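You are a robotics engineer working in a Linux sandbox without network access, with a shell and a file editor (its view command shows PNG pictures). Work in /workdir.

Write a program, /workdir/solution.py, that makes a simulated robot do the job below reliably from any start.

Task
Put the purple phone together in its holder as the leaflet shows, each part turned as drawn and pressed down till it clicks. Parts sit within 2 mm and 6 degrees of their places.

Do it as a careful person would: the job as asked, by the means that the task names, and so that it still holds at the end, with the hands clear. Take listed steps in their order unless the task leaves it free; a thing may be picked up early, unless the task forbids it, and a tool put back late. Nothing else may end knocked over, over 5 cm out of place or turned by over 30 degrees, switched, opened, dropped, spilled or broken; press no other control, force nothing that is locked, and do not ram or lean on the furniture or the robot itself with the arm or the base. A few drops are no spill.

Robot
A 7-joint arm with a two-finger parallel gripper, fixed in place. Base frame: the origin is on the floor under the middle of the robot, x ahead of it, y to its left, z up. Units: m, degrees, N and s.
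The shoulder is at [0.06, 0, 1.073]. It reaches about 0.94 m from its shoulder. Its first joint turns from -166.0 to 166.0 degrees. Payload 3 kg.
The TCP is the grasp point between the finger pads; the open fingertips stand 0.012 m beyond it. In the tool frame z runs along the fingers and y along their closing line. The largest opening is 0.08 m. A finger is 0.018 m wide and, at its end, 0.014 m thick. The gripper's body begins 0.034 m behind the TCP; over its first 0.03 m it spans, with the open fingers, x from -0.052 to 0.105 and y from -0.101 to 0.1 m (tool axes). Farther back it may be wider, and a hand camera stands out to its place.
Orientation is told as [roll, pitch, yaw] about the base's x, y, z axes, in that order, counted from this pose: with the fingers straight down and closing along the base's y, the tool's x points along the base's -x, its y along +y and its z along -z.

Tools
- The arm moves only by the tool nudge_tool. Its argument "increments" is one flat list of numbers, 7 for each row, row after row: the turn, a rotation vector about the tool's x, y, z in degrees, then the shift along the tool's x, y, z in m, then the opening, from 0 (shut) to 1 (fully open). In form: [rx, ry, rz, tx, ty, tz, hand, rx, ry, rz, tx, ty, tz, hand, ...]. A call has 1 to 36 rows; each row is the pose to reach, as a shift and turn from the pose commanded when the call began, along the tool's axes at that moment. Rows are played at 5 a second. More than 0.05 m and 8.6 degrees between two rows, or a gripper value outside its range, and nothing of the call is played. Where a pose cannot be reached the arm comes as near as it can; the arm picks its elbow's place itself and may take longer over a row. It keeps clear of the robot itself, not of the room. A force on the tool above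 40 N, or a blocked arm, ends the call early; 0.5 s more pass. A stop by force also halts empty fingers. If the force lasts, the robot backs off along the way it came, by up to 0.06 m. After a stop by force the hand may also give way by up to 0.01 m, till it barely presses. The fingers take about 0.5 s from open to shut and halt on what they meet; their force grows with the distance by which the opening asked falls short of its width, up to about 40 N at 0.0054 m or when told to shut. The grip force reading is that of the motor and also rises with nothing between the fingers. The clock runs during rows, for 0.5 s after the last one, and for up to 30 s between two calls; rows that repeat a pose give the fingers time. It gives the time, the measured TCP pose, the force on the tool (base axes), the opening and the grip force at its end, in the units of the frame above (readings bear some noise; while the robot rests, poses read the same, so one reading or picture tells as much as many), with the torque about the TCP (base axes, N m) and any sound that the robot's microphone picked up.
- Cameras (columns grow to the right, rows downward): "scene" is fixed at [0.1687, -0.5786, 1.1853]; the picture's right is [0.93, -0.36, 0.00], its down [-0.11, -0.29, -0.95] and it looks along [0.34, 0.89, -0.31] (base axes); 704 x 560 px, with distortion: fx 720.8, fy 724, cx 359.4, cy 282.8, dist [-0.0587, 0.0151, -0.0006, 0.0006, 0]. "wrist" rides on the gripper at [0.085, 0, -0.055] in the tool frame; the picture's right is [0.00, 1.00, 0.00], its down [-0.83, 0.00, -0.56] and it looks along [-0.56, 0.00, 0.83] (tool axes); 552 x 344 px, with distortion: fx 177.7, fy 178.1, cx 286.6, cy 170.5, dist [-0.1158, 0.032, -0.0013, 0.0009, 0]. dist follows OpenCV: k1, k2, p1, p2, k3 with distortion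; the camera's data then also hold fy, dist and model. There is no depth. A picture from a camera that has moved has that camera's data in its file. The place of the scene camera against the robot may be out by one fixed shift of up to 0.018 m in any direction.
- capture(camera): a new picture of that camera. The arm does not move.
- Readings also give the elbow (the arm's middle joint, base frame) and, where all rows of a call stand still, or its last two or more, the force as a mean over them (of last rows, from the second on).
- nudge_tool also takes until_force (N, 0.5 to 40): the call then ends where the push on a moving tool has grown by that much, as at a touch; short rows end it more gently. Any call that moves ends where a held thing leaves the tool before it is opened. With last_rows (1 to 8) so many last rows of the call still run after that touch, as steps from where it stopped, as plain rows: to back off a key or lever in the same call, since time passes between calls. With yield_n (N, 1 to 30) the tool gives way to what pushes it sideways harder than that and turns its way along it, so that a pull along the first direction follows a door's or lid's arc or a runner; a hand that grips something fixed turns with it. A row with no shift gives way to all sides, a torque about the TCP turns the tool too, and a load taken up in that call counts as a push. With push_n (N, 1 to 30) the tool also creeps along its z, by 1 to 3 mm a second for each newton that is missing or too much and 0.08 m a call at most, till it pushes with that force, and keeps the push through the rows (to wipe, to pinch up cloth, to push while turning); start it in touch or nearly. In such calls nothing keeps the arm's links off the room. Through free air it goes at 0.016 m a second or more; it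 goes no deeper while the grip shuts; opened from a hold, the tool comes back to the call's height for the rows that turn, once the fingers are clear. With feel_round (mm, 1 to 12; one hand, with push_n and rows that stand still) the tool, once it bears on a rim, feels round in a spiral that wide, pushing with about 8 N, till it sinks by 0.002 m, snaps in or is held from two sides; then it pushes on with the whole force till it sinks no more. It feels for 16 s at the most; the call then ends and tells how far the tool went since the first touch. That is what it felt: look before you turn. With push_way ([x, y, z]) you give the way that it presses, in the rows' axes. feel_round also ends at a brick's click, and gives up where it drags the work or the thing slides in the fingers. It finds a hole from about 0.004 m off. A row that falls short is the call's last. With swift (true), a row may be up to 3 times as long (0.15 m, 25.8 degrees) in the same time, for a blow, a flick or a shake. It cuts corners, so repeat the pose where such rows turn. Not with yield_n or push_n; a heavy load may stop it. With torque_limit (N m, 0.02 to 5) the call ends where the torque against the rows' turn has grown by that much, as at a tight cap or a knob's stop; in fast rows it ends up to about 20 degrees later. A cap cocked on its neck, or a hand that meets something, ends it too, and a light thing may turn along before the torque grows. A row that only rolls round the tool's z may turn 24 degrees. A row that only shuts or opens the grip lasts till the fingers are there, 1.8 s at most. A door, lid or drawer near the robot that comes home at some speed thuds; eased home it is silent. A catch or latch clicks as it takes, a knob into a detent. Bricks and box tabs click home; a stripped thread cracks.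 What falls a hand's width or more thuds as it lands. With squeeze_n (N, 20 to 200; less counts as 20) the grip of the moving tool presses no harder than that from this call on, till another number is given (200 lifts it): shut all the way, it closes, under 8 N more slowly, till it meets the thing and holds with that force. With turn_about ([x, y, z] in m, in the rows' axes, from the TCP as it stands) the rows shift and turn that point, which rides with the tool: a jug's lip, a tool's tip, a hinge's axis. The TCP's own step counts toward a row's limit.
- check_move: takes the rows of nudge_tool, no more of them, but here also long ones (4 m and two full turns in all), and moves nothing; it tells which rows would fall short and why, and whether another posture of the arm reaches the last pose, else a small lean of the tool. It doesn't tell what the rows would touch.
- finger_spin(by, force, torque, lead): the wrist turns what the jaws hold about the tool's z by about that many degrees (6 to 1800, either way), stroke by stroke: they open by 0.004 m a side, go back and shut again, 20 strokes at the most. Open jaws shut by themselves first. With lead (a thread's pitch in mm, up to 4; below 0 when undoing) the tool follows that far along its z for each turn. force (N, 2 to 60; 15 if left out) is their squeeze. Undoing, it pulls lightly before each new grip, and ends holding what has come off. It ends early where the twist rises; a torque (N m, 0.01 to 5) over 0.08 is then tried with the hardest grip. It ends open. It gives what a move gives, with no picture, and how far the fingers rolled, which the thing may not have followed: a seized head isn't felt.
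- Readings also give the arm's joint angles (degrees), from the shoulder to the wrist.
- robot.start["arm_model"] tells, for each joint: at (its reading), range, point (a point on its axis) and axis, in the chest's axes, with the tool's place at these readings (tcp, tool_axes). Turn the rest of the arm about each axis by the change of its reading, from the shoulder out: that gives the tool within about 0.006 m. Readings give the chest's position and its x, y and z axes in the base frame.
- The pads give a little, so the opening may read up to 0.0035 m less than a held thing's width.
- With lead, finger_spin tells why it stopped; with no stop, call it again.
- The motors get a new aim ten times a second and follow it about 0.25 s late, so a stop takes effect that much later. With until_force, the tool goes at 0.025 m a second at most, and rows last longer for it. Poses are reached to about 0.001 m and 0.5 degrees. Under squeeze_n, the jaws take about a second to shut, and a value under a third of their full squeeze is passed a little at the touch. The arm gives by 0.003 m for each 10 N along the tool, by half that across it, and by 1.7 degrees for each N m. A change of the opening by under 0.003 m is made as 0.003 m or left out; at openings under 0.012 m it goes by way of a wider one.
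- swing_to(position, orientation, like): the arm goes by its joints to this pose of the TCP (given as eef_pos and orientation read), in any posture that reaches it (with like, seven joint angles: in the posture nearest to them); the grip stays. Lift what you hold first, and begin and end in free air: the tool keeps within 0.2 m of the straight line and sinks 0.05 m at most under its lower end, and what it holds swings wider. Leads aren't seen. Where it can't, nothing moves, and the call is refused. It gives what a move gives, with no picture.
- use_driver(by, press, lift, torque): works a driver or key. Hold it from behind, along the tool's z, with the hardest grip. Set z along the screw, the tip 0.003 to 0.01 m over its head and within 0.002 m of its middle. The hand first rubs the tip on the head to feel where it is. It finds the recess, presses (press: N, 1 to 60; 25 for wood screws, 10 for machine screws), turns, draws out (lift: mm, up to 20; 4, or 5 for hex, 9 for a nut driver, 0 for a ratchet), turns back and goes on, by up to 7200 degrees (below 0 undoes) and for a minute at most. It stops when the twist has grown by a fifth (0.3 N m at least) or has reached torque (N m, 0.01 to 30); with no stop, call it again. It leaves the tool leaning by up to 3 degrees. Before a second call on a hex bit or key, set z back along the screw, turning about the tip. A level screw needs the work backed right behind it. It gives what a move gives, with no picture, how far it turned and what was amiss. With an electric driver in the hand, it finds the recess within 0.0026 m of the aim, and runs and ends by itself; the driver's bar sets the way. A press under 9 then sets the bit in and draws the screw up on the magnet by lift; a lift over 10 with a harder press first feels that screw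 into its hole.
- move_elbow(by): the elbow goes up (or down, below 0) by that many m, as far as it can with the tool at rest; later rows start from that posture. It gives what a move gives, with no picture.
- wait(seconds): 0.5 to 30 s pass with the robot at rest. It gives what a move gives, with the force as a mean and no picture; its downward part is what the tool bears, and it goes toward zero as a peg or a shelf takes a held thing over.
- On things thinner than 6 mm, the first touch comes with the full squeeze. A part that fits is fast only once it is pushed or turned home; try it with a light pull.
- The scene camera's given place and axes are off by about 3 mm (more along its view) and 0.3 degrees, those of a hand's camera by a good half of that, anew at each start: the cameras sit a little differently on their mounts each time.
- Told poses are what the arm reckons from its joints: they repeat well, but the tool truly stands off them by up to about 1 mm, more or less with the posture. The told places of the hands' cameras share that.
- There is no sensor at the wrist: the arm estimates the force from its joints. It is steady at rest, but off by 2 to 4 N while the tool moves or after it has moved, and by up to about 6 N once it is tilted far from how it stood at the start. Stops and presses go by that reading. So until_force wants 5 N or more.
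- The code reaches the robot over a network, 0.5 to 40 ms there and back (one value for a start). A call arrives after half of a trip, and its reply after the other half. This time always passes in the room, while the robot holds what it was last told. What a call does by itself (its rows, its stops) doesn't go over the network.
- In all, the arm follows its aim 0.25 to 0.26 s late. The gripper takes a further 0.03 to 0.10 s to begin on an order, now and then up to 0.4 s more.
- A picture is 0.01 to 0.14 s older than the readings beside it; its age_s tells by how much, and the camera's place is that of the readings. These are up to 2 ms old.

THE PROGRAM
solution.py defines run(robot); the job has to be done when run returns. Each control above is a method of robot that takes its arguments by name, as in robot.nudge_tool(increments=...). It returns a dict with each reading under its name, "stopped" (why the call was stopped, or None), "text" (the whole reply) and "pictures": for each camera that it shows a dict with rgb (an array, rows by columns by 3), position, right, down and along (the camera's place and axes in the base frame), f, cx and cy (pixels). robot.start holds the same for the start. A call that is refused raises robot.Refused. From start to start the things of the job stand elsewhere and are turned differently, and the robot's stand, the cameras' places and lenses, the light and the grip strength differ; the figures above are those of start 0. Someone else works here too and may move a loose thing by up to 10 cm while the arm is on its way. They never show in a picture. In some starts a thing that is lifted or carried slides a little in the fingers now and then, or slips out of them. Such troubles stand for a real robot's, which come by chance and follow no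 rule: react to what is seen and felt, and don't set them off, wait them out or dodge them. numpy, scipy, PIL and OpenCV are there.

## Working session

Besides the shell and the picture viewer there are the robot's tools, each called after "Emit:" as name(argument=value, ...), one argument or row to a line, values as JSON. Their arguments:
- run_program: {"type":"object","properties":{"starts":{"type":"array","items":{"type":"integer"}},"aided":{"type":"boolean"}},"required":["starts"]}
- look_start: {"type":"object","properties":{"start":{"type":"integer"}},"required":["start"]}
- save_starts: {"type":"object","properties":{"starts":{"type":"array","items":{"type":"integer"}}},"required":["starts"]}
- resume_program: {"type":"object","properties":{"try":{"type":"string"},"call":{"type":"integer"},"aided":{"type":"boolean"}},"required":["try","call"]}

Start 0 reads:
clock: 0.0
eef_pos: [0.4724, -0.196, 1.0867]
orientation: [0.0, 0.1, 0.0]
force: [0.0, 0.0, 0.0]
ft_torque: [0.0, 0.0, 0.0]
gripper_width: 0.08
grip_force: 0.1
joint angles: [6.8, -18.9, -29.9, 133.8, -10.5, 63.2, -17.0]
elbow: [0.03, -0.045, 1.395]
chest position: [-0.0, -0.0002, 1.0729]
chest axes: [[1.0, 0.0, 0.0], [0.0, 1.0, 0.0], [0.0, 0.0, 1.0]]
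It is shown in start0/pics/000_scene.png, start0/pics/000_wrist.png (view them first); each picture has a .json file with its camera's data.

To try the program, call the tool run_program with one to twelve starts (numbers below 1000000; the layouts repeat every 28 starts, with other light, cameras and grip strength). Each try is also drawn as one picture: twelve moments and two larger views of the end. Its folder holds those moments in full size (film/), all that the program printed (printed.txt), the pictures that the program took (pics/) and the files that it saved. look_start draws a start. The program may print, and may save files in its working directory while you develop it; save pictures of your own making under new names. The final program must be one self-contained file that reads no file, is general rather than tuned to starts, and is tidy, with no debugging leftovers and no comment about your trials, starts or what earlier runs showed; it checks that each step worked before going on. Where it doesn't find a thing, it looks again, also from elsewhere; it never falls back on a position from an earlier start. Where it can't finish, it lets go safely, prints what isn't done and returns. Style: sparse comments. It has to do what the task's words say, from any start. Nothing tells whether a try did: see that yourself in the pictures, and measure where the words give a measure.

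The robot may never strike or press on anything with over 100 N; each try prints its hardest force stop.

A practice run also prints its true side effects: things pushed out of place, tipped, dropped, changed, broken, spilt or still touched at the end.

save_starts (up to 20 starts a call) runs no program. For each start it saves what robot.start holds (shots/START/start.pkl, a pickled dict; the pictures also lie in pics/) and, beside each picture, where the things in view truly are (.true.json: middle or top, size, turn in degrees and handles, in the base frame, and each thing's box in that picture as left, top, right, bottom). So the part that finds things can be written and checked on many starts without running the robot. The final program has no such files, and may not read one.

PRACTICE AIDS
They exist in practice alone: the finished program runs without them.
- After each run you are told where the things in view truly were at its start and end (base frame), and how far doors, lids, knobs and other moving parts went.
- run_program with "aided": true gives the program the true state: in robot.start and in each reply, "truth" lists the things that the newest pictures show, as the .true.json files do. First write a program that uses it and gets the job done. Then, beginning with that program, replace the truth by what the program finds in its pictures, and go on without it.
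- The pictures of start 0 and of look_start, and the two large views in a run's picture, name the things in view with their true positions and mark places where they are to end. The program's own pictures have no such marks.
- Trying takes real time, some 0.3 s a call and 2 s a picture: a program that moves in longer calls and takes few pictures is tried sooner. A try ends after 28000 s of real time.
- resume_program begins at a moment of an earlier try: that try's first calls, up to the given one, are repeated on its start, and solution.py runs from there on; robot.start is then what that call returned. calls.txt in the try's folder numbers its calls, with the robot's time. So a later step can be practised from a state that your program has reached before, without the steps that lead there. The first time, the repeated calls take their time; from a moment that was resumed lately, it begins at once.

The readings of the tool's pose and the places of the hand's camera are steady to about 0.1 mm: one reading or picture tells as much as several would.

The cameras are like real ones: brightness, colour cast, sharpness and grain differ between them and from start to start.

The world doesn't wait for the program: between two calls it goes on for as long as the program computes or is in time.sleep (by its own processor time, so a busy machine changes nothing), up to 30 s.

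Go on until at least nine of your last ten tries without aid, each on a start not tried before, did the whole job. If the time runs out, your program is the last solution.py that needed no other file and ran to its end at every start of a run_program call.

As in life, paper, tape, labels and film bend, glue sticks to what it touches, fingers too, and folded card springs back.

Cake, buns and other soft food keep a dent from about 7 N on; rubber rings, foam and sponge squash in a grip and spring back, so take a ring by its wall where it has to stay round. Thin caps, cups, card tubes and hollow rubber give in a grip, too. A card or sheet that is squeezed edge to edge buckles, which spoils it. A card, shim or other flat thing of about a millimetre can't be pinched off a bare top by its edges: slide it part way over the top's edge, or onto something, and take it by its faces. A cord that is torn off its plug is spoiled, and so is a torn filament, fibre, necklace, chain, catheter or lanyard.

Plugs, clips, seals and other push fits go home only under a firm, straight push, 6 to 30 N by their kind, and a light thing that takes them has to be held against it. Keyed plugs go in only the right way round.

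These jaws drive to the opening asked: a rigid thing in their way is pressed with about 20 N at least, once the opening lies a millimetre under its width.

```bash
cd /workdir; ls -laR . | head -50; cat start0/pics/*.json; nproc; free -g; python3 -c "import cv2, numpy, scipy; print(cv2.__version__, numpy.__version__, scipy.__version__)"
```

```text
.:
total 16
drwxr-xr-x  4 agent agent 4096 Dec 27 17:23 .
drwxr-xr-x 22 root  root  4096 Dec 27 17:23 ..
drwxr-xr-x  2 agent agent 4096 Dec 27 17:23 pics
drwxr-xr-x  3 agent agent 4096 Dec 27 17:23 start0

./pics:
total 8
drwxr-xr-x 2 agent agent 4096 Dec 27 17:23 .
drwxr-xr-x 4 agent agent 4096 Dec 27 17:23 ..

./start0:
total 12
drwxr-xr-x 3 agent agent 4096 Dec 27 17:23 .
drwxr-xr-x 4 agent agent 4096 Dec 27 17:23 ..
drwxr-xr-x 2 agent agent 4096 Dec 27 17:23 pics

./start0/pics:
total 756
drwxr-xr-x 2 agent agent   4096 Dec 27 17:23 .
drwxr-xr-x 3 agent agent   4096 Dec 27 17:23 ..
-rw-r--r-- 1 agent agent    278 Jan  1  1970 000_scene.json
-rw-r--r-- 1 agent agent 493642 Jan  1  1970 000_scene.png
-rw-r--r-- 1 agent agent    274 Jan  1  1970 000_wrist.json
-rw-r--r-- 1 agent agent 261908 Jan  1  1970 000_wrist.png
{"position": [0.1687, -0.5786, 1.1853], "right": [0.9324, -0.3614, 0.0], "down": [-0.1127, -0.2907, -0.9501], "along": [0.3434, 0.8859, -0.3118], "f": 720.8, "cx": 359.4, "cy": 282.8, "fy": 724.0, "dist": [-0.0587, 0.0151, -0.0006, 0.0006, 0], "model": "radial", "age_s": 0.061}{"position": [0.3875, -0.1956, 1.1413], "right": [0.0005, 1.0, 0.0007], "down": [0.8278, -0.0009, 0.5609], "along": [0.5609, 0.0003, -0.8279], "f": 177.7, "cx": 286.6, "cy": 170.5, "fy": 178.1, "dist": [-0.1158, 0.032, -0.0013, 0.0009, 0], "model": "radial", "age_s": 0.043}2
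               total        used        free      shared  buff/cache   available
Mem:               3           0           3           0           0           3
Swap:              0           0           0
4.12.0 2.3.5 1.16.1
```

View /workdir/start0/pics/000_scene.png

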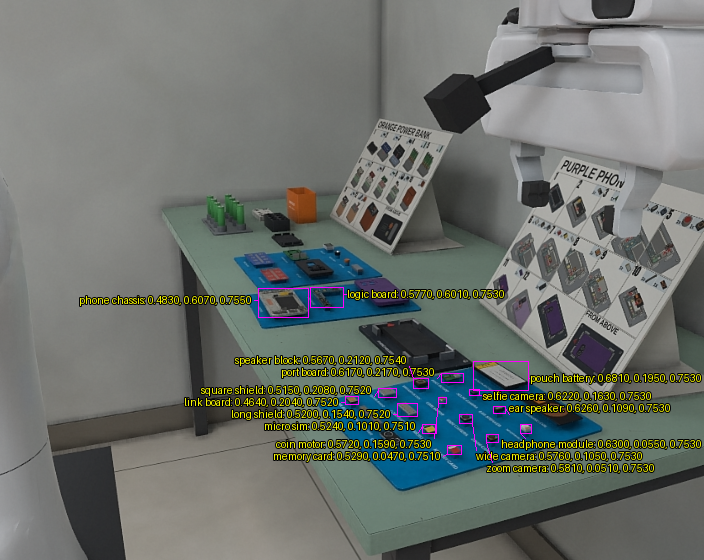

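View /workdir/start0/pics/000_wrist.png

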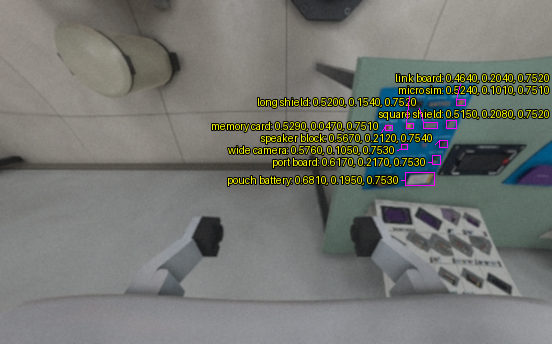

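Emit:
save_starts(
  starts=[0,1,2,3,4,5,6,7,8,9,10,11,12,13],
)

```text
shots/0: start.pkl, pics/000_scene.true.json, pics/000_wrist.true.json
shots/1: start.pkl, pics/000_scene.true.json, pics/000_wrist.true.json
shots/2: start.pkl, pics/000_scene.true.json, pics/000_wrist.true.json
shots/3: start.pkl, pics/000_scene.true.json, pics/000_wrist.true.json
shots/4: start.pkl, pics/000_scene.true.json, pics/000_wrist.true.json
shots/5: start.pkl, pics/000_scene.true.json, pics/000_wrist.true.json
shots/6: start.pkl, pics/000_scene.true.json, pics/000_wrist.true.json
shots/7: start.pkl, pics/000_scene.true.json, pics/000_wrist.true.json
shots/8: start.pkl, pics/000_scene.true.json, pics/000_wrist.true.json
shots/9: start.pkl, pics/000_scene.true.json, pics/000_wrist.true.json
shots/10: start.pkl, pics/000_scene.true.json, pics/000_wrist.true.json
shots/11: start.pkl, pics/000_scene.true.json, pics/000_wrist.true.json
shots/12: start.pkl, pics/000_scene.true.json, pics/000_wrist.true.json
shots/13: start.pkl, pics/000_scene.true.json, pics/000_wrist.true.json
```

Emit:
look_start(
  start=1,
)

```text
clock: 0.0
eef_pos: [0.4188, -0.103, 1.031]
orientation: [0.0, 0.0, 0.0]
force: [0.0, 0.0, 0.0]
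ft_torque: [0.0, 0.0, 0.0]
gripper_width: 0.08
grip_force: 0.1
joint angles: [-15.1, -28.2, -0.8, 153.2, -0.5, 55.1, -15.6]
elbow: [-0.0139, 0.019, 1.3899]
chest position: [-0.0, -0.0, 1.0732]
chest axes: [[1.0, -0.0004, 0.0], [0.0004, 1.0, 0.0], [0.0, 0.0, 1.0]]
pictures: runs/002_start1/pics/000_scene.png, runs/002_start1/pics/000_wrist.png
```

```bash
cd /workdir; ls -R shots/0 runs; cat shots/0/pics/000_scene.true.json; echo; cat shots/0/pics/000_wrist.true.json | head -c 1500; python3 -c "
import pickle
d=pickle.load(open('shots/0/start.pkl','rb'))
for k,v in d.items():
    if k=='pictures':
        for c,p in v.items(): print(c,{a:(b if a!='rgb' else b.shape) for a,b in p.items()})
    else: print(k,':',v)
"
```

```text
runs:
002_start1

runs/002_start1:
pics

runs/002_start1/pics:
000_scene.json
000_scene.png
000_wrist.json
000_wrist.png

shots/0:
pics
start.pkl

shots/0/pics:
000_scene.json
000_scene.png
000_scene.true.json
000_wrist.json
000_wrist.png
000_wrist.true.json
{"time_s": 0.0, "things": [{"name": "phone chassis", "centre": [0.483, 0.607, 0.755], "size": [0.14, 0.066, 0.008], "yaw": -93.0, "tilt": 0, "foot_top_z": [0.751, 0.759], "box": [258, 288, 308, 317]}, {"name": "logic board", "centre": [0.577, 0.601, 0.753], "size": [0.1, 0.058, 0.004], "yaw": -93.0, "tilt": 0, "foot_top_z": [0.751, 0.755], "box": [310, 287, 343, 307]}, {"name": "port board", "centre": [0.617, 0.217, 0.753], "size": [0.015, 0.026, 0.005], "yaw": -85.0, "tilt": 0, "foot_top_z": [0.751, 0.756], "box": [441, 373, 463, 382]}, {"name": "selfie camera", "centre": [0.622, 0.163, 0.753], "size": [0.009, 0.009, 0.004], "yaw": -85.0, "tilt": 0, "foot_top_z": [0.751, 0.755], "box": [469, 389, 479, 395]}, {"name": "ear speaker", "centre": [0.626, 0.109, 0.753], "size": [0.008, 0.014, 0.004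], "yaw": -85.0, "tilt": 0, "foot_top_z": [0.751, 0.755], "box": [493, 406, 505, 413]}, {"name": "headphone module", "centre": [0.63, 0.055, 0.753], "size": [0.01, 0.009, 0.004], "yaw": -85.0, "tilt": 0, "foot_top_z": [0.751, 0.755], "box": [520, 424, 531, 433]}, {"name": "speaker block", "centre": [0.567, 0.212, 0.754], "size": [0.015, 0.016, 0.005], "yaw": -85.0, "tilt": 0, "foot_top_z": [0.751, 0.756], "box": [413, 378, 428, 388]}, {"name": "coin motor", "centre": [0.572, 0.159, 0.753], "size": [0.009, 0.009, 0.004], "yaw": -85.0, "tilt": 0, "foot_top_z": [0.751, 0.755], "box": [438, 397, 446, 403]}, {"name": "wide camera", "centre": [0.576, 0.105, 0.753], "size": [0.012, 0.012, 0.004], "yaw": -85.0, "tilt": 0, "foot_top_z": [0.751, 0.755], "box": [459, 414, 472, 423]}, {"name": "zoom camera", "centre": [0.581, 0.051, 0.753], "size": [0.01, 0.01, 0.004], "yaw": -85.0, "tilt": 0, "foot_top_z": [0.751, 0.755], "box": [486, 434, 498, 442]}, {"name": "square shield", "centre": [0.515, 0.208, 0.752], "size": [0.017, 0.019, 0.002], "yaw": -85.0, "tilt": 0, "foot_top_z": [0.751, 0.753], "box": [378, 388, 396, 397]}, {"name": "long shield", "centre": [0.52, 0.154, 0.752], "size": [0.03, 0.012, 0.002], "yaw": -85.0, "tilt": 0, "foot_top_z": [0.751, 0.753], "box": [397, 403, 417, 416]}, {"name": "micro sim", "centre": [0.524, 0.101, 0.751], "size": [0.015, 0.012, 0.001], "yaw": -85.0, "tilt": 0, "foot_top_z": [0.751, 0.752], "box": [422, 424, 436, 433]}, {"name": "memory card", "centre": [0.529, 0.047, 0.751], "size": [0.015, 0.011, 0.001], "yaw": -85.0, "tilt": 0, "foot_top_z": [0.751, 0.752], "box": [447, 445, 461, 454]}, {"name": "link board", "centre": [0.464, 0.204, 0.752], "size": [0.015, 0.011, 0.002], "yaw": -85.0, "tilt": 0, "foot_top_z": [0.751, 0.753], "box": [345, 396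, 358, 404]}, {"name": "pouch battery", "centre": [0.681, 0.195, 0.753], "size": [0.076, 0.038, 0.004], "yaw": -85.0, "tilt": 0, "foot_top_z": [0.751, 0.755], "box": [473, 361, 528, 390]}]}
{"time_s": 0.0, "things": [{"name": "phone chassis", "centre": [0.483, 0.607, 0.755], "size": [0.14, 0.066, 0.008], "yaw": -93.0, "tilt": 0, "foot_top_z": [0.751, 0.759]}, {"name": "logic board", "centre": [0.577, 0.601, 0.753], "size": [0.1, 0.058, 0.004], "yaw": -93.0, "tilt": 0, "foot_top_z": [0.751, 0.755]}, {"name": "port board", "centre": [0.617, 0.217, 0.753], "size": [0.015, 0.026, 0.005], "yaw": -85.0, "tilt": 0, "foot_top_z": [0.751, 0.756], "box": [432, 155, 440, 164]}, {"name": "selfie camera", "centre": [0.622, 0.163, 0.753], "size": [0.009, 0.009, 0.004], "yaw": -85.0, "tilt": 0, "foot_top_z": [0.751, 0.755]}, {"name": "ear speaker", "centre": [0.626, 0.109, 0.753], "size": [0.008, 0.014, 0.004], "yaw": -85.0, "tilt": 0, "foot_top_z": [0.751, 0.755]}, {"name": "headphone module", "centre": [0.63, 0.055, 0.753], "size": [0.01, 0.009, 0.004], "yaw": -85.0, "tilt": 0, "foot_top_z": [0.751, 0.755]}, {"name": "speaker block", "centre": [0.567, 0.212, 0.754], "size": [0.015, 0.016, 0.005], "yaw": -85.0, "tilt": 0, "foot_top_z": [0.751, 0.756], "box": [439, 140, 447, 147]}, {"name": "coin motor", "centre": [0.572, 0.159, 0.753], "size": [0.009, 0.009, 0.004], "yaw": -85.0, "tilt": 0, "foot_top_z": [0.751, 0.755]}, {"name": "wide camera", "centre": [0.576, 0.105, 0.753], "size": [0.012, 0.012, 0.004], "yaw": -85.0, "tilt": 0, "foot_top_z": [0.751, 0.755], "box": [401, 144, 407, 149]}, {"name": "zoom camera", "centre": [0.581, 0.051, 0.753], "size": [0.01, 0.01, 0.004], stopped : None
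text : clock: 0.0
eef_pos: [0.4724, -0.196, 1.0867]
orientation: [0.0, 0.1, 0.0]
force: [0.0, 0.0, 0.0]
ft_torque: [0.0, 0.0, 0.0]
gripper_width: 0.08
grip_force: 0.1
joint angles: [6.8, -18.9, -29.9, 133.8, -10.5, 63.2, -17.0]
elbow: [0.03, -0.045, 1.395]
chest position: [-0.0, -0.0002, 1.0729]
chest axes: [[1.0, 0.0, 0.0], [0.0, 1.0, 0.0], [0.0, 0.0, 1.0]]
clock : 0.0
eef_pos : [0.4724, -0.196, 1.0867]
orientation : [0.0, 0.1, 0.0]
force : [0.0, 0.0, 0.0]
ft_torque : [0.0, 0.0, 0.0]
gripper_width : 0.08
grip_force : 0.1
joint angles : [6.8, -18.9, -29.9, 133.8, -10.5, 63.2, -17.0]
elbow : [0.03, -0.045, 1.395]
chest position : [-0.0, -0.0002, 1.0729]
chest axes : [[1.0, 0.0, 0.0], [0.0, 1.0, 0.0], [0.0, 0.0, 1.0]]
scene {'position': array([ 0.1687, -0.5786,  1.1853]), 'right': array([ 0.9324, -0.3614,  0.    ]), 'down': array([-0.1127, -0.2907, -0.9501]), 'along': array([ 0.3434,  0.8859, -0.3118]), 'f': 720.8, 'cx': 359.4, 'cy': 282.8, 'fy': 724.0, 'dist': array([-0.0587,  0.0151, -0.0006,  0.0006,  0.    ]), 'model': 'radial', 'age_s': 0.061, 'rgb': (560, 704, 3)}
wrist {'position': array([ 0.3875, -0.1956,  1.1413]), 'right': array([5.e-04, 1.e+00, 7.e-04]), 'down': array([ 0.8278, -0.0009,  0.5609]), 'along': array([ 5.609e-01,  3.000e-04, -8.279e-01]), 'f': 177.7, 'cx': 286.6, 'cy': 170.5, 'fy': 178.1, 'dist': array([-0.1158,  0.032 , -0.0013,  0.0009,  0.    ]), 'model': 'radial', 'age_s': 0.043, 'rgb': (344, 552, 3)}
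arm_model : {'at': [6.77, -18.94, -29.92, 133.85, -10.46, 63.18, -17.04], 'range': [[-164.0, 164.0], [-99.0, 99.0], [-164.0, 164.0], [6.0, 174.0], [-164.0, 164.0], [-33.0, 179.0], [-209.0, 119.0]], 'point': [[0.06, 0.0, 0.0], [0.06, 0.0, 0.0], [-0.0418, -0.0121, 0.2989], [0.0302, -0.045, 0.3221], [0.3883, -0.1703, 0.2207], [0.3883, -0.1703, 0.2207], [0.4723, -0.196, 0.1136]], 'axis': [[0.0, 0.0, 1.0], [-0.1179, 0.993, 0.0], [-0.3223, -0.0383, 0.9459], [0.3664, 0.9163, 0.1619], [0.8528, -0.261, -0.4524], [0.2926, 0.9562, -0.0001], [-0.0013, 0.0003, -1.0]], 'slides': [False, False, False, False, False, False, False], 'tcp': [0.4722, -0.196, 0.0136], 'tool_axes': [[-1.0, -0.0005, 0.0013], [-0.0005, 1.0, 0.0003], [-0.0013, 0.0003, -1.0]]}
```

View /workdir/runs/002_start1/pics/000_scene.png

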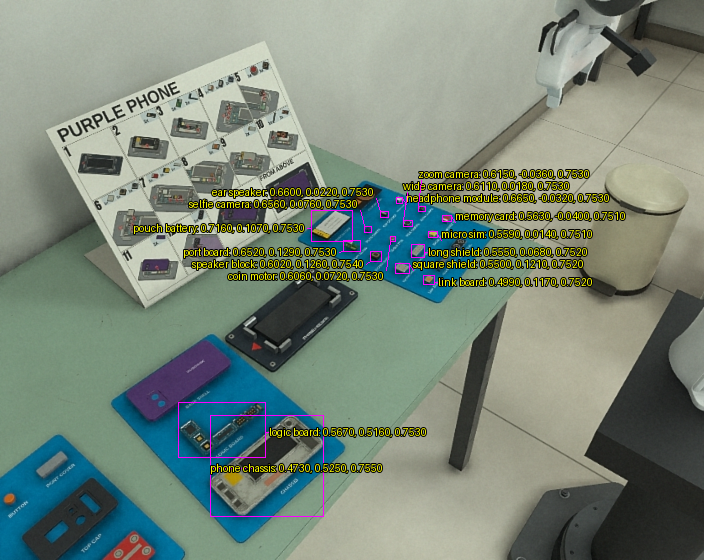

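```bash
cd /workdir; mkdir -p tmp; python3 -c "
import cv2,numpy as np
ims=[cv2.imread(f'shots/{i}/pics/000_scene.png') for i in range(14)]
print([i.shape for i in ims])
for k in range(0,12,6):
    s=[cv2.resize(i,(704,560)) for i in ims[k:k+6]]
    cv2.imwrite(f'tmp/m{k}.png',np.vstack([np.hstack(s[:3]),np.hstack(s[3:])]))
ims=[cv2.imread(f'shots/{i}/pics/000_wrist.png') for i in range(14)]
print([i.shape for i in ims])
s=[cv2.resize(i,(552,344)) for i in ims[:12]]
cv2.imwrite('tmp/w.png',np.vstack([np.hstack(s[k:k+3]) for k in range(0,12,3)]))
"
python3 -c "
import json,pickle
for i in range(14):
    t=json.load(open(f'shots/{i}/pics/000_scene.true.json'))
    d=pickle.load(open(f'shots/{i}/start.pkl','rb'))
    print(i,len(t['things']),d['eef_pos'],d['orientation'],d['chest position'], {k:(v if k in('f','cx','cy','fy','dist') else '') for k,v in d['pictures']['wrist'].items() if k in('f','cx','cy','fy','dist')})
    for x in t['things']:
        if x['name'] in ('phone chassis','logic board','pouch battery','link board','memory card') or i==0 and 0: print('    ',x['name'],x['centre'],x['yaw'])
    print('   ',set(x['name'] for x in t['things'])-set(x['name'] for x in json.load(open('shots/0/pics/000_scene.true.json'))['things']))
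"
```

```text
[(560, 704, 3), (560, 704, 3), (560, 704, 3), (560, 704, 3), (560, 704, 3), (560, 704, 3), (560, 704, 3), (560, 704, 3), (560, 704, 3), (560, 704, 3), (560, 704, 3), (560, 704, 3), (560, 704, 3), (560, 704, 3)]
[(344, 552, 3), (344, 552, 3), (344, 552, 3), (344, 552, 3), (344, 552, 3), (344, 552, 3), (344, 552, 3), (344, 552, 3), (344, 552, 3), (344, 552, 3), (344, 552, 3), (344, 552, 3), (344, 552, 3), (344, 552, 3)]
0 16 [0.4724, -0.196, 1.0867] [0.0, 0.1, 0.0] [-0.0, -0.0002, 1.0729] {'f': 177.7, 'cx': 286.6, 'cy': 170.5, 'fy': 178.1, 'dist': array([-0.1158,  0.032 , -0.0013,  0.0009,  0.    ])}
     phone chassis [0.483, 0.607, 0.755] -93.0
     logic board [0.577, 0.601, 0.753] -93.0
     memory card [0.529, 0.047, 0.751] -85.0
     link board [0.464, 0.204, 0.752] -85.0
     pouch battery [0.681, 0.195, 0.753] -85.0
    set()
1 16 [0.4188, -0.103, 1.031] [0.0, 0.0, 0.0] [-0.0, -0.0, 1.0732] {'f': 177.7, 'cx': 286.6, 'cy': 170.5, 'fy': 178.1, 'dist': array([-0.1158,  0.032 , -0.0013,  0.0009,  0.    ])}
     phone chassis [0.473, 0.525, 0.755] -95.0
     logic board [0.567, 0.516, 0.753] -95.0
     memory card [0.563, -0.04, 0.751] -86.0
     link board [0.499, 0.117, 0.752] -86.0
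     pouch battery [0.716, 0.107, 0.753] -86.0
    set()
2 16 [0.4016, 0.0863, 1.0623] [0.0, -0.1, 0.0] [-0.0, -0.0002, 1.073] {'f': 177.7, 'cx': 286.6, 'cy': 170.5, 'fy': 178.1, 'dist': array([-0.1158,  0.032 , -0.0013,  0.0009,  0.    ])}
     phone chassis [0.065, 0.657, 0.755] -36.0
     logic board [0.12, 0.733, 0.753] -36.0
     memory card [0.48, 0.309, 0.751] -40.0
     link board [0.322, 0.372, 0.752] -40.0
     pouch battery [0.48, 0.521, 0.753] -40.0
    set()
3 16 [0.4675, 0.1301, 0.9998] [0.0, 0.0, -0.1] [-0.0001, -0.0001, 1.0731] {'f': 177.7, 'cx': 286.6, 'cy': 170.5, 'fy': 178.1, 'dist': array([-0.1158,  0.032 , -0.0013,  0.0009,  0.    ])}
     phone chassis [0.499, 0.538, 0.755] -88.0
     logic board [0.593, 0.541, 0.753] -88.0
     memory card [0.502, -0.004, 0.751] -97.0
     link board [0.468, 0.163, 0.752] -97.0
     pouch battery [0.68, 0.112, 0.753] -97.0
    set()
4 16 [0.4355, 0.2132, 0.982] [0.0, 0.0, 0.0] [0.0001, -0.0, 1.0731] {'f': 177.7, 'cx': 286.6, 'cy': 170.5, 'fy': 178.1, 'dist': array([-0.1158,  0.032 , -0.0013,  0.0009,  0.    ])}
     phone chassis [-0.002, 0.665, 0.755] -37.0
     logic board [0.054, 0.74, 0.753] -37.0
     memory card [0.344, 0.305, 0.751] -57.0
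     link board [0.212, 0.412, 0.752] -57.0
     pouch battery [0.408, 0.507, 0.753] -57.0
    set()
5 16 [-0.0814, 0.4458, 1.0124] [0.0, 0.0, 0.0] [0.0001, 0.0, 1.0731] {'f': 177.7, 'cx': 286.6, 'cy': 170.5, 'fy': 178.1, 'dist': array([-0.1158,  0.032 , -0.0013,  0.0009,  0.    ])}
     phone chassis [0.05, 0.674, 0.755] -32.0
     logic board [0.099, 0.754, 0.753] -32.0
     memory card [0.394, 0.315, 0.751] -45.0
     link board [0.243, 0.394, 0.752] -45.0
     pouch battery [0.416, 0.526, 0.753] -45.0
    set()
6 16 [0.1079, 0.5097, 1.0614] [0.0, 0.0, 0.0] [-0.0, -0.0001, 1.0729] {'f': 177.7, 'cx': 286.6, 'cy': 170.5, 'fy': 178.1, 'dist': array([-0.1158,  0.032 , -0.0013,  0.0009,  0.    ])}
     phone chassis [0.02, 0.676, 0.755] -45.0
     logic board [0.087, 0.742, 0.753] -45.0
     memory card [0.422, 0.32, 0.751] -45.0
     link board [0.27, 0.397, 0.752] -45.0
     pouch battery [0.442, 0.532, 0.753] -45.0
    set()
7 16 [0.1807, 0.3636, 0.9978] [-0.2, 0.0, 0.1] [0.0, -0.0002, 1.0731] {'f': 177.7, 'cx': 286.6, 'cy': 170.5, 'fy': 178.1, 'dist': array([-0.1158,  0.032 , -0.0013,  0.0009,  0.    ])}
     phone chassis [0.062, 0.706, 0.755] -50.0
     logic board [0.134, 0.766, 0.753] -50.0
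     memory card [0.474, 0.315, 0.751] -47.0
     link board [0.326, 0.399, 0.752] -47.0
     pouch battery [0.503, 0.526, 0.753] -47.0
    set()
8 16 [0.172, 0.3839, 1.0346] [0.0, 0.0, 0.0] [0.0001, -0.0001, 1.073] {'f': 177.7, 'cx': 286.6, 'cy': 170.5, 'fy': 178.1, 'dist': array([-0.1158,  0.032 , -0.0013,  0.0009,  0.    ])}
     phone chassis [0.004, 0.651, 0.755] -36.0
     logic board [0.058, 0.728, 0.753] -36.0
     memory card [0.366, 0.314, 0.751] -54.0
     link board [0.228, 0.413, 0.752] -54.0
     pouch battery [0.418, 0.52, 0.753] -54.0
    set()
9 16 [0.4914, 0.264, 1.0116] [0.0, 0.1, 0.0] [0.0, -0.0, 1.0732] {'f': 177.7, 'cx': 286.6, 'cy': 170.5, 'fy': 178.1, 'dist': array([-0.1158,  0.032 , -0.0013,  0.0009,  0.    ])}
     phone chassis [0.009, 0.674, 0.755] -46.0
     logic board [0.077, 0.739, 0.753] -46.0
     memory card [0.401, 0.301, 0.751] -50.0
     link board [0.257, 0.39, 0.752] -50.0
     pouch battery [0.439, 0.51, 0.753] -50.0
    set()
10 16 [0.4779, 0.083, 1.0209] [0.0, 0.0, 0.0] [-0.0, -0.0, 1.073] {'f': 177.7, 'cx': 286.6, 'cy': 170.5, 'fy': 178.1, 'dist': array([-0.1158,  0.032 , -0.0013,  0.0009,  0.    ])}
     phone chassis [0.477, 0.511, 0.755] -93.0
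     logic board [0.571, 0.507, 0.753] -93.0
     memory card [0.551, 0.002, 0.751] -85.0
     link board [0.485, 0.159, 0.752] -85.0
     pouch battery [0.703, 0.151, 0.753] -85.0
    set()
11 16 [0.4799, -0.0745, 0.9876] [0.0, -0.1, -0.1] [0.0001, -0.0001, 1.0731] {'f': 177.7, 'cx': 286.6, 'cy': 170.5, 'fy': 178.1, 'dist': array([-0.1158,  0.032 , -0.0013,  0.0009,  0.    ])}
     phone chassis [0.468, 0.56, 0.755] -89.0
     logic board [0.562, 0.562, 0.753] -89.0
     memory card [0.507, 0.053, 0.751] -88.0
     link board [0.451, 0.214, 0.752] -88.0
     pouch battery [0.667, 0.192, 0.753] -88.0
    set()
12 16 [0.4712, 0.1162, 1.0188] [0.0, 0.0, 0.0] [0.0001, 0.0, 1.0729] {'f': 177.7, 'cx': 286.6, 'cy': 170.5, 'fy': 178.1, 'dist': array([-0.1158,  0.032 , -0.0013,  0.0009,  0.    ])}
     phone chassis [0.449, 0.548, 0.755] -84.0
     logic board [0.543, 0.557, 0.753] -84.0
     memory card [0.46, 0.012, 0.751] -90.0
     link board [0.408, 0.174, 0.752] -90.0
     pouch battery [0.624, 0.147, 0.753] -90.0
    set()
13 16 [0.4414, -0.0696, 1.019] [0.0, 0.0, 0.0] [0.0001, 0.0, 1.073] {'f': 177.7, 'cx': 286.6, 'cy': 170.5, 'fy': 178.1, 'dist': array([-0.1158,  0.032 , -0.0013,  0.0009,  0.    ])}
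     phone chassis [0.519, 0.583, 0.755] -96.0
     logic board [0.612, 0.574, 0.753] -96.0
     memory card [0.564, 0.038, 0.751] -91.0
     link board [0.515, 0.201, 0.752] -91.0
     pouch battery [0.73, 0.17, 0.753] -91.0
    set()
```

View /workdir/tmp/m0.png

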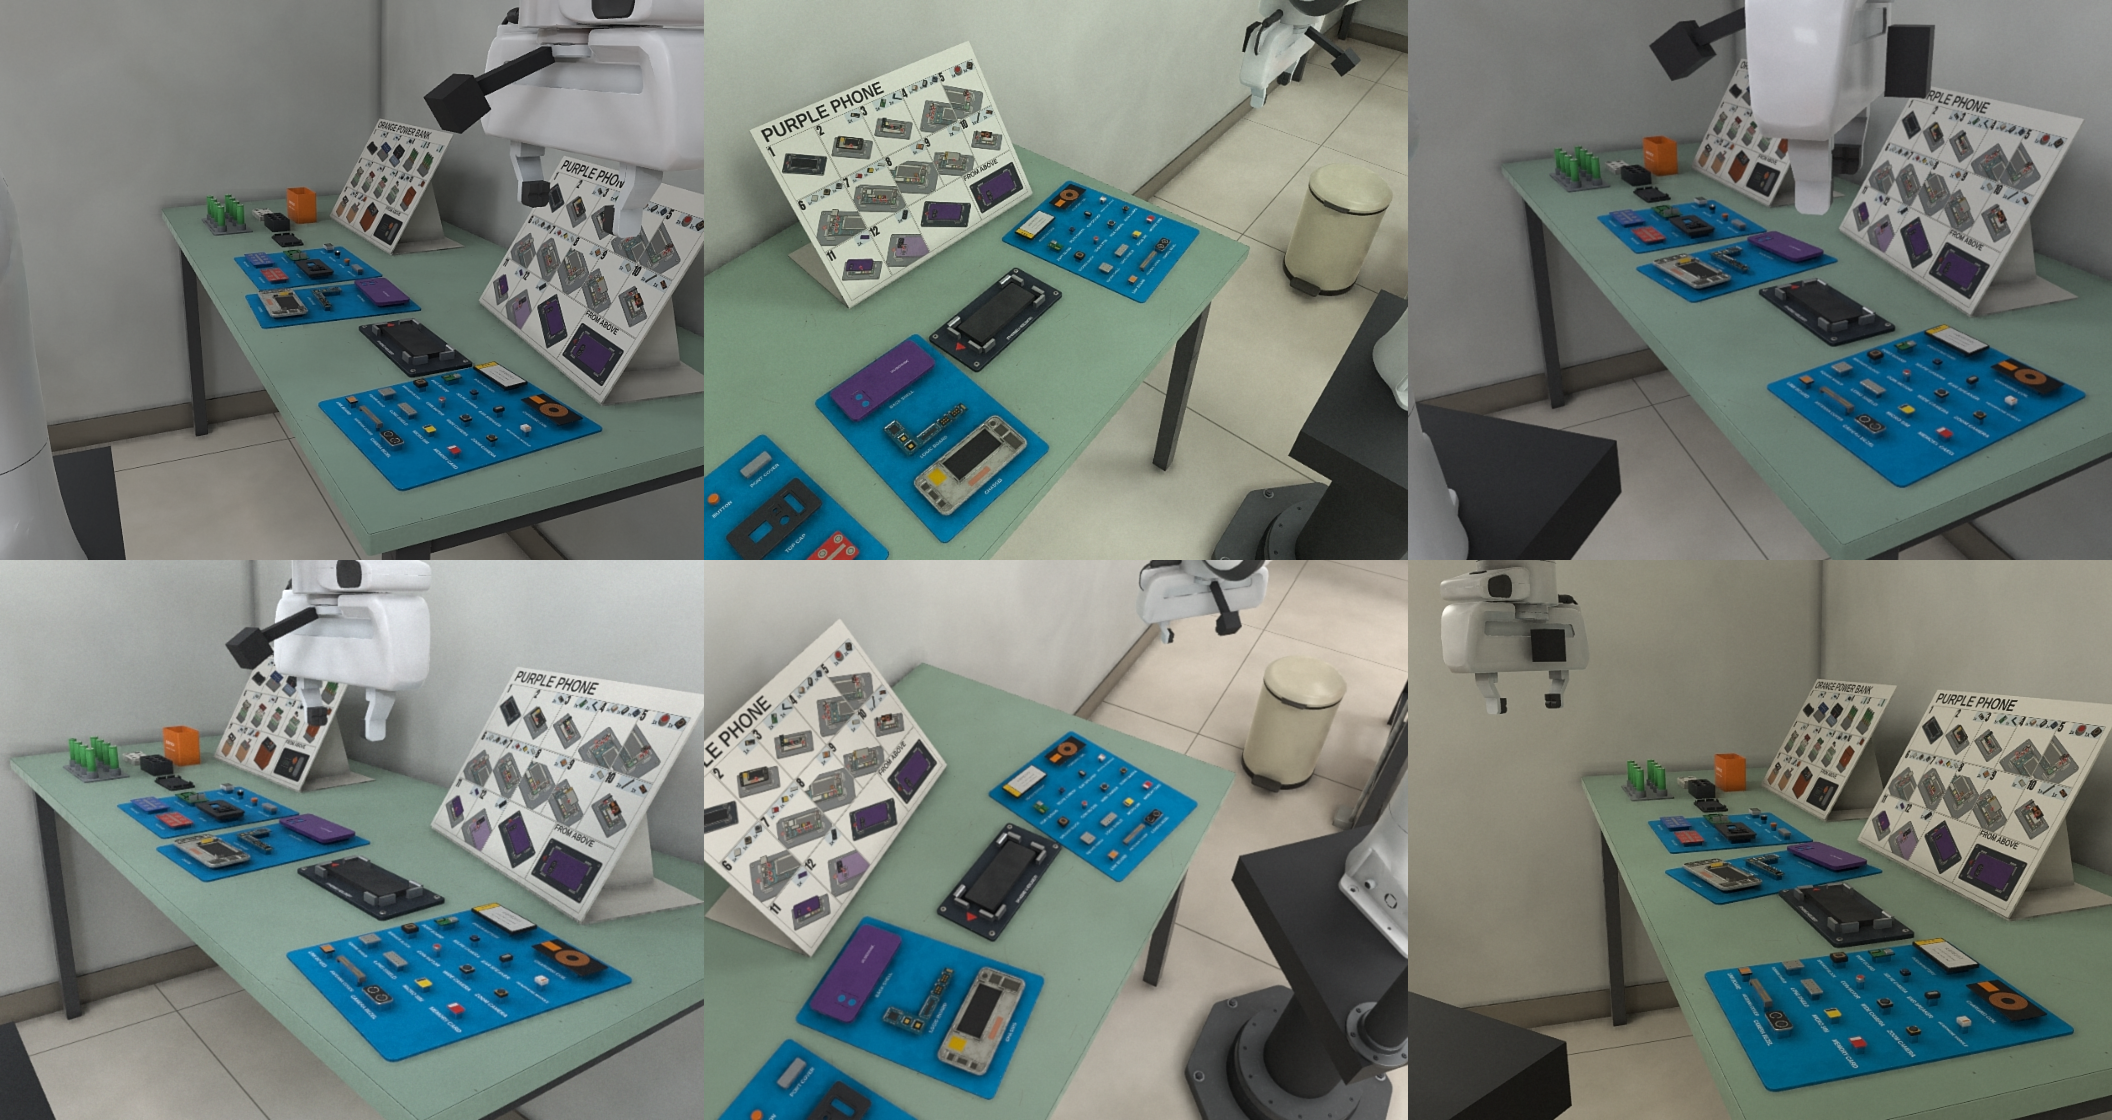

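View /workdir/tmp/m6.png

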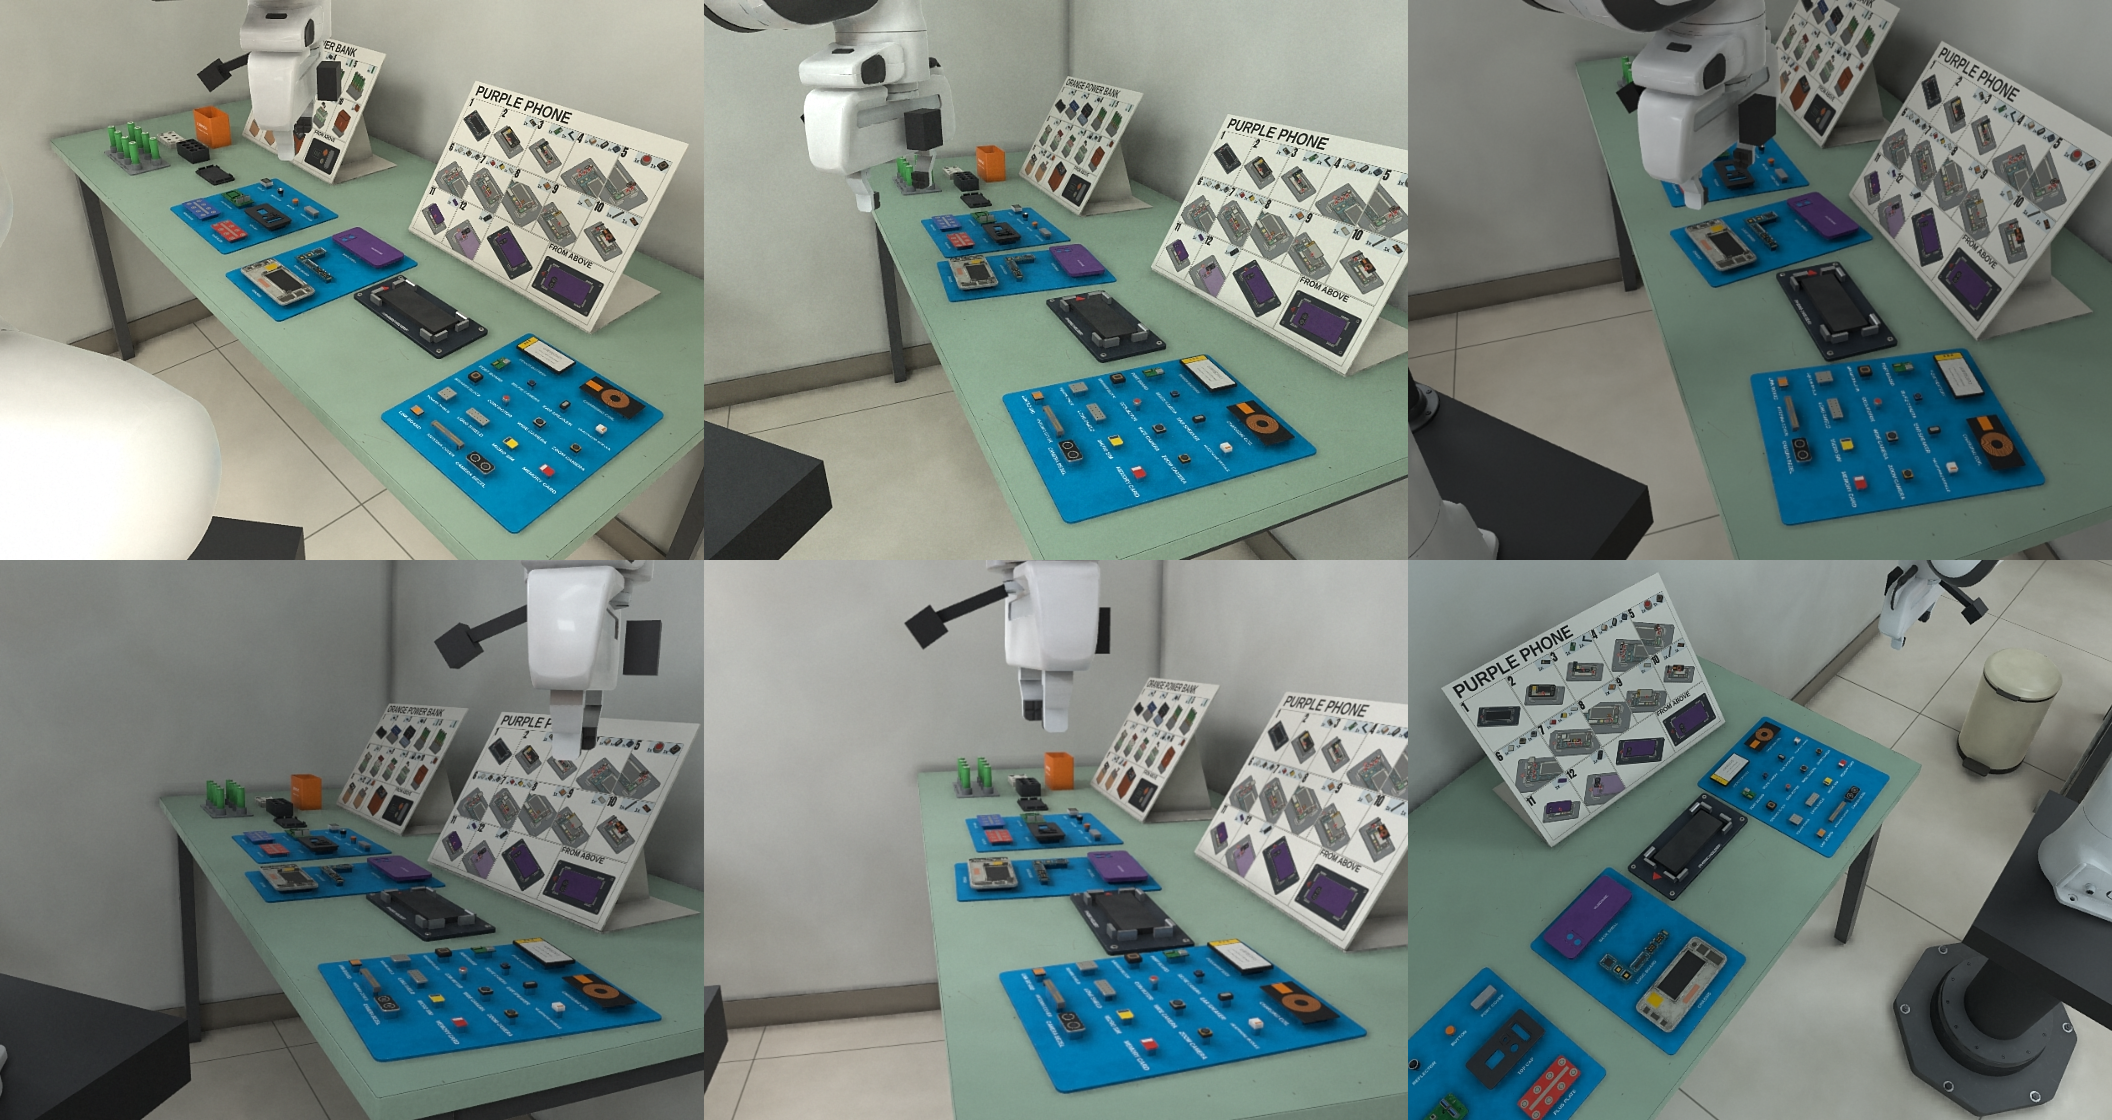

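View /workdir/tmp/w.png

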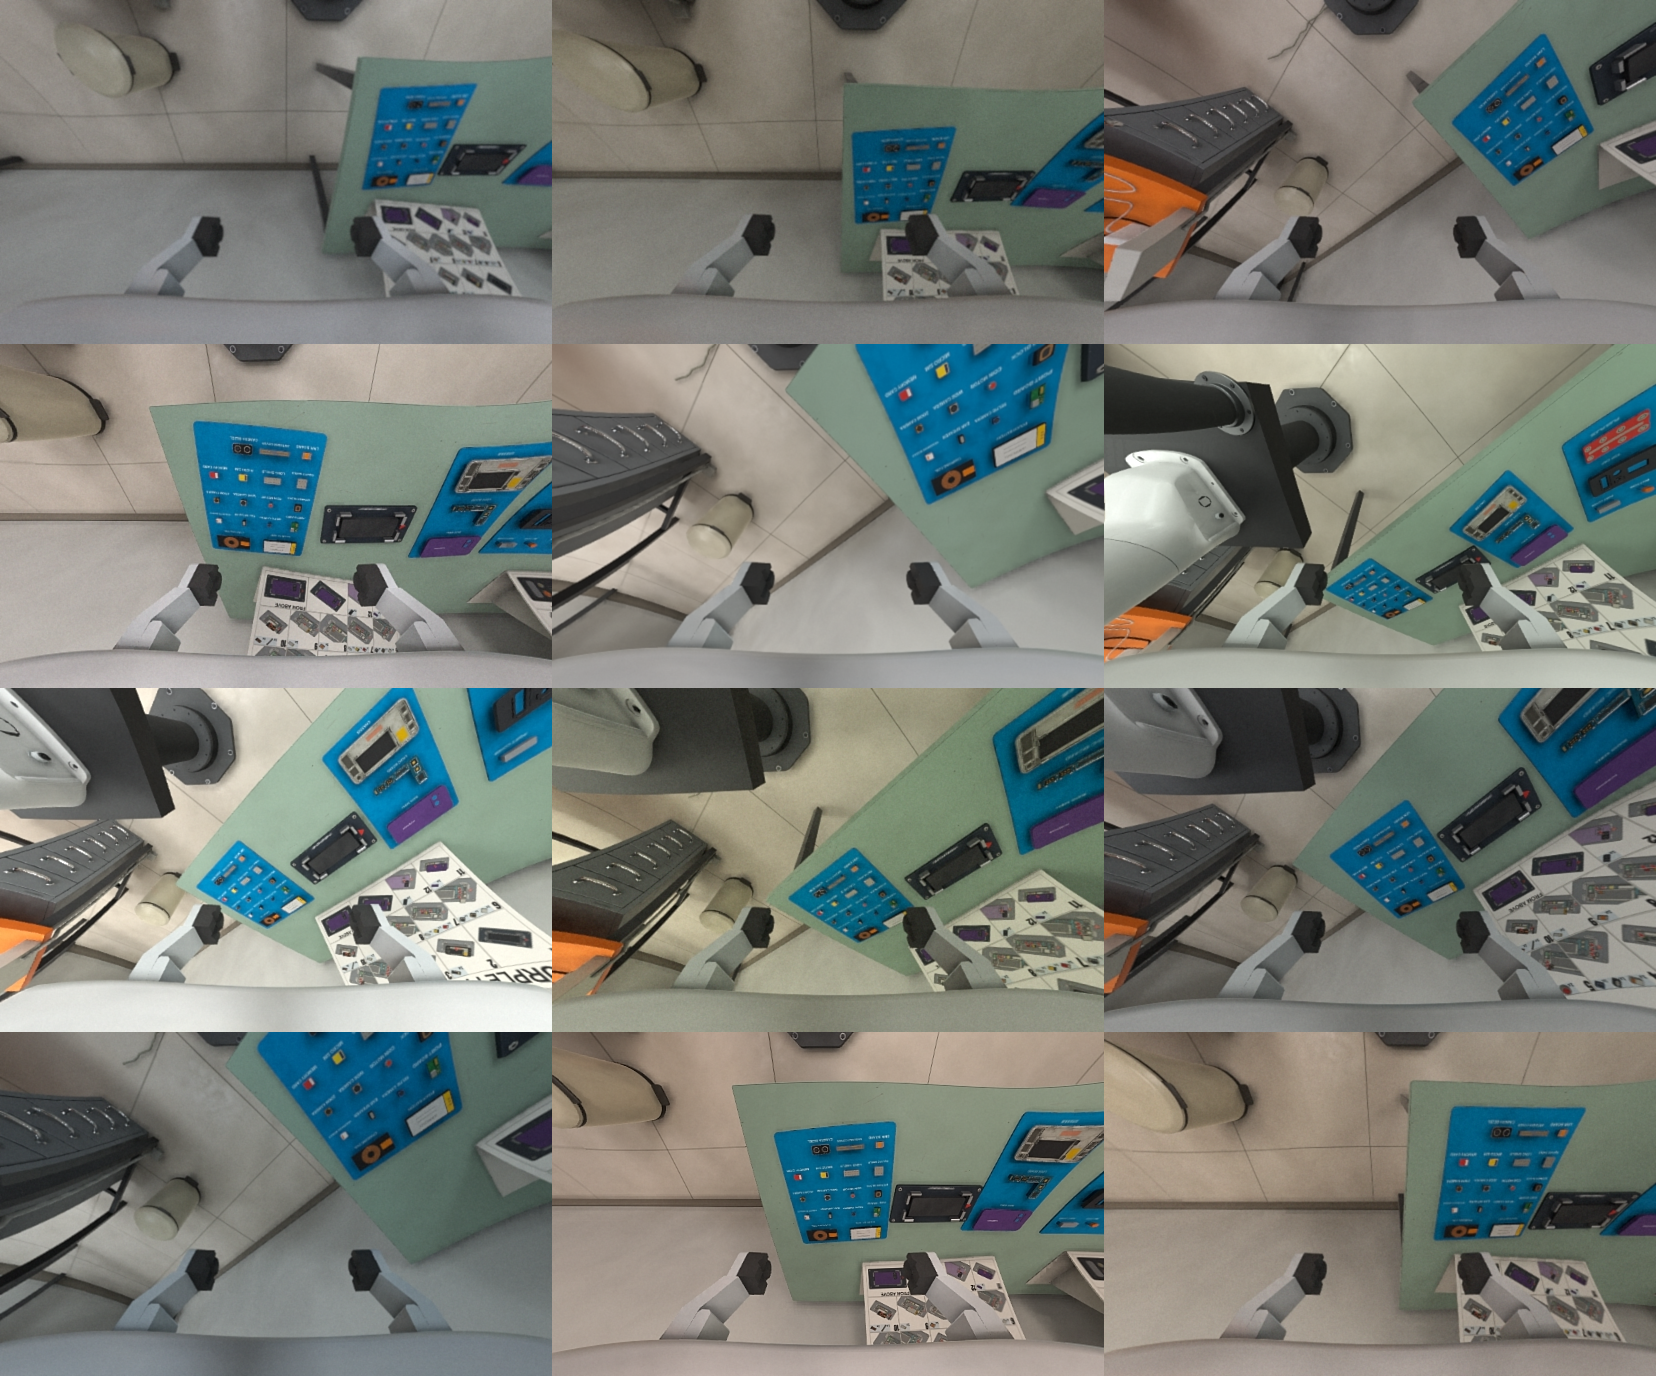

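```bash
cd /workdir; python3 -c "
import cv2,numpy as np
im=cv2.imread('shots/1/pics/000_scene.png')
c=cv2.resize(im[30:320,35:340],None,fx=4,fy=4,interpolation=cv2.INTER_CUBIC)
cv2.imwrite('tmp/a.png',c)
"; cat shots/1/pics/000_scene.json
```

```text
{"position": [0.1314, 0.7822, 1.4679], "right": [-0.791, -0.6118, 0.0], "down": [-0.4227, 0.5465, -0.7229], "along": [0.4423, -0.5718, -0.6909], "f": 624.3, "cx": 359.4, "cy": 282.8, "fy": 627.1, "dist": [-0.0587, 0.0151, -0.0006, 0.0006, 0], "model": "radial", "age_s": 0.097}
```

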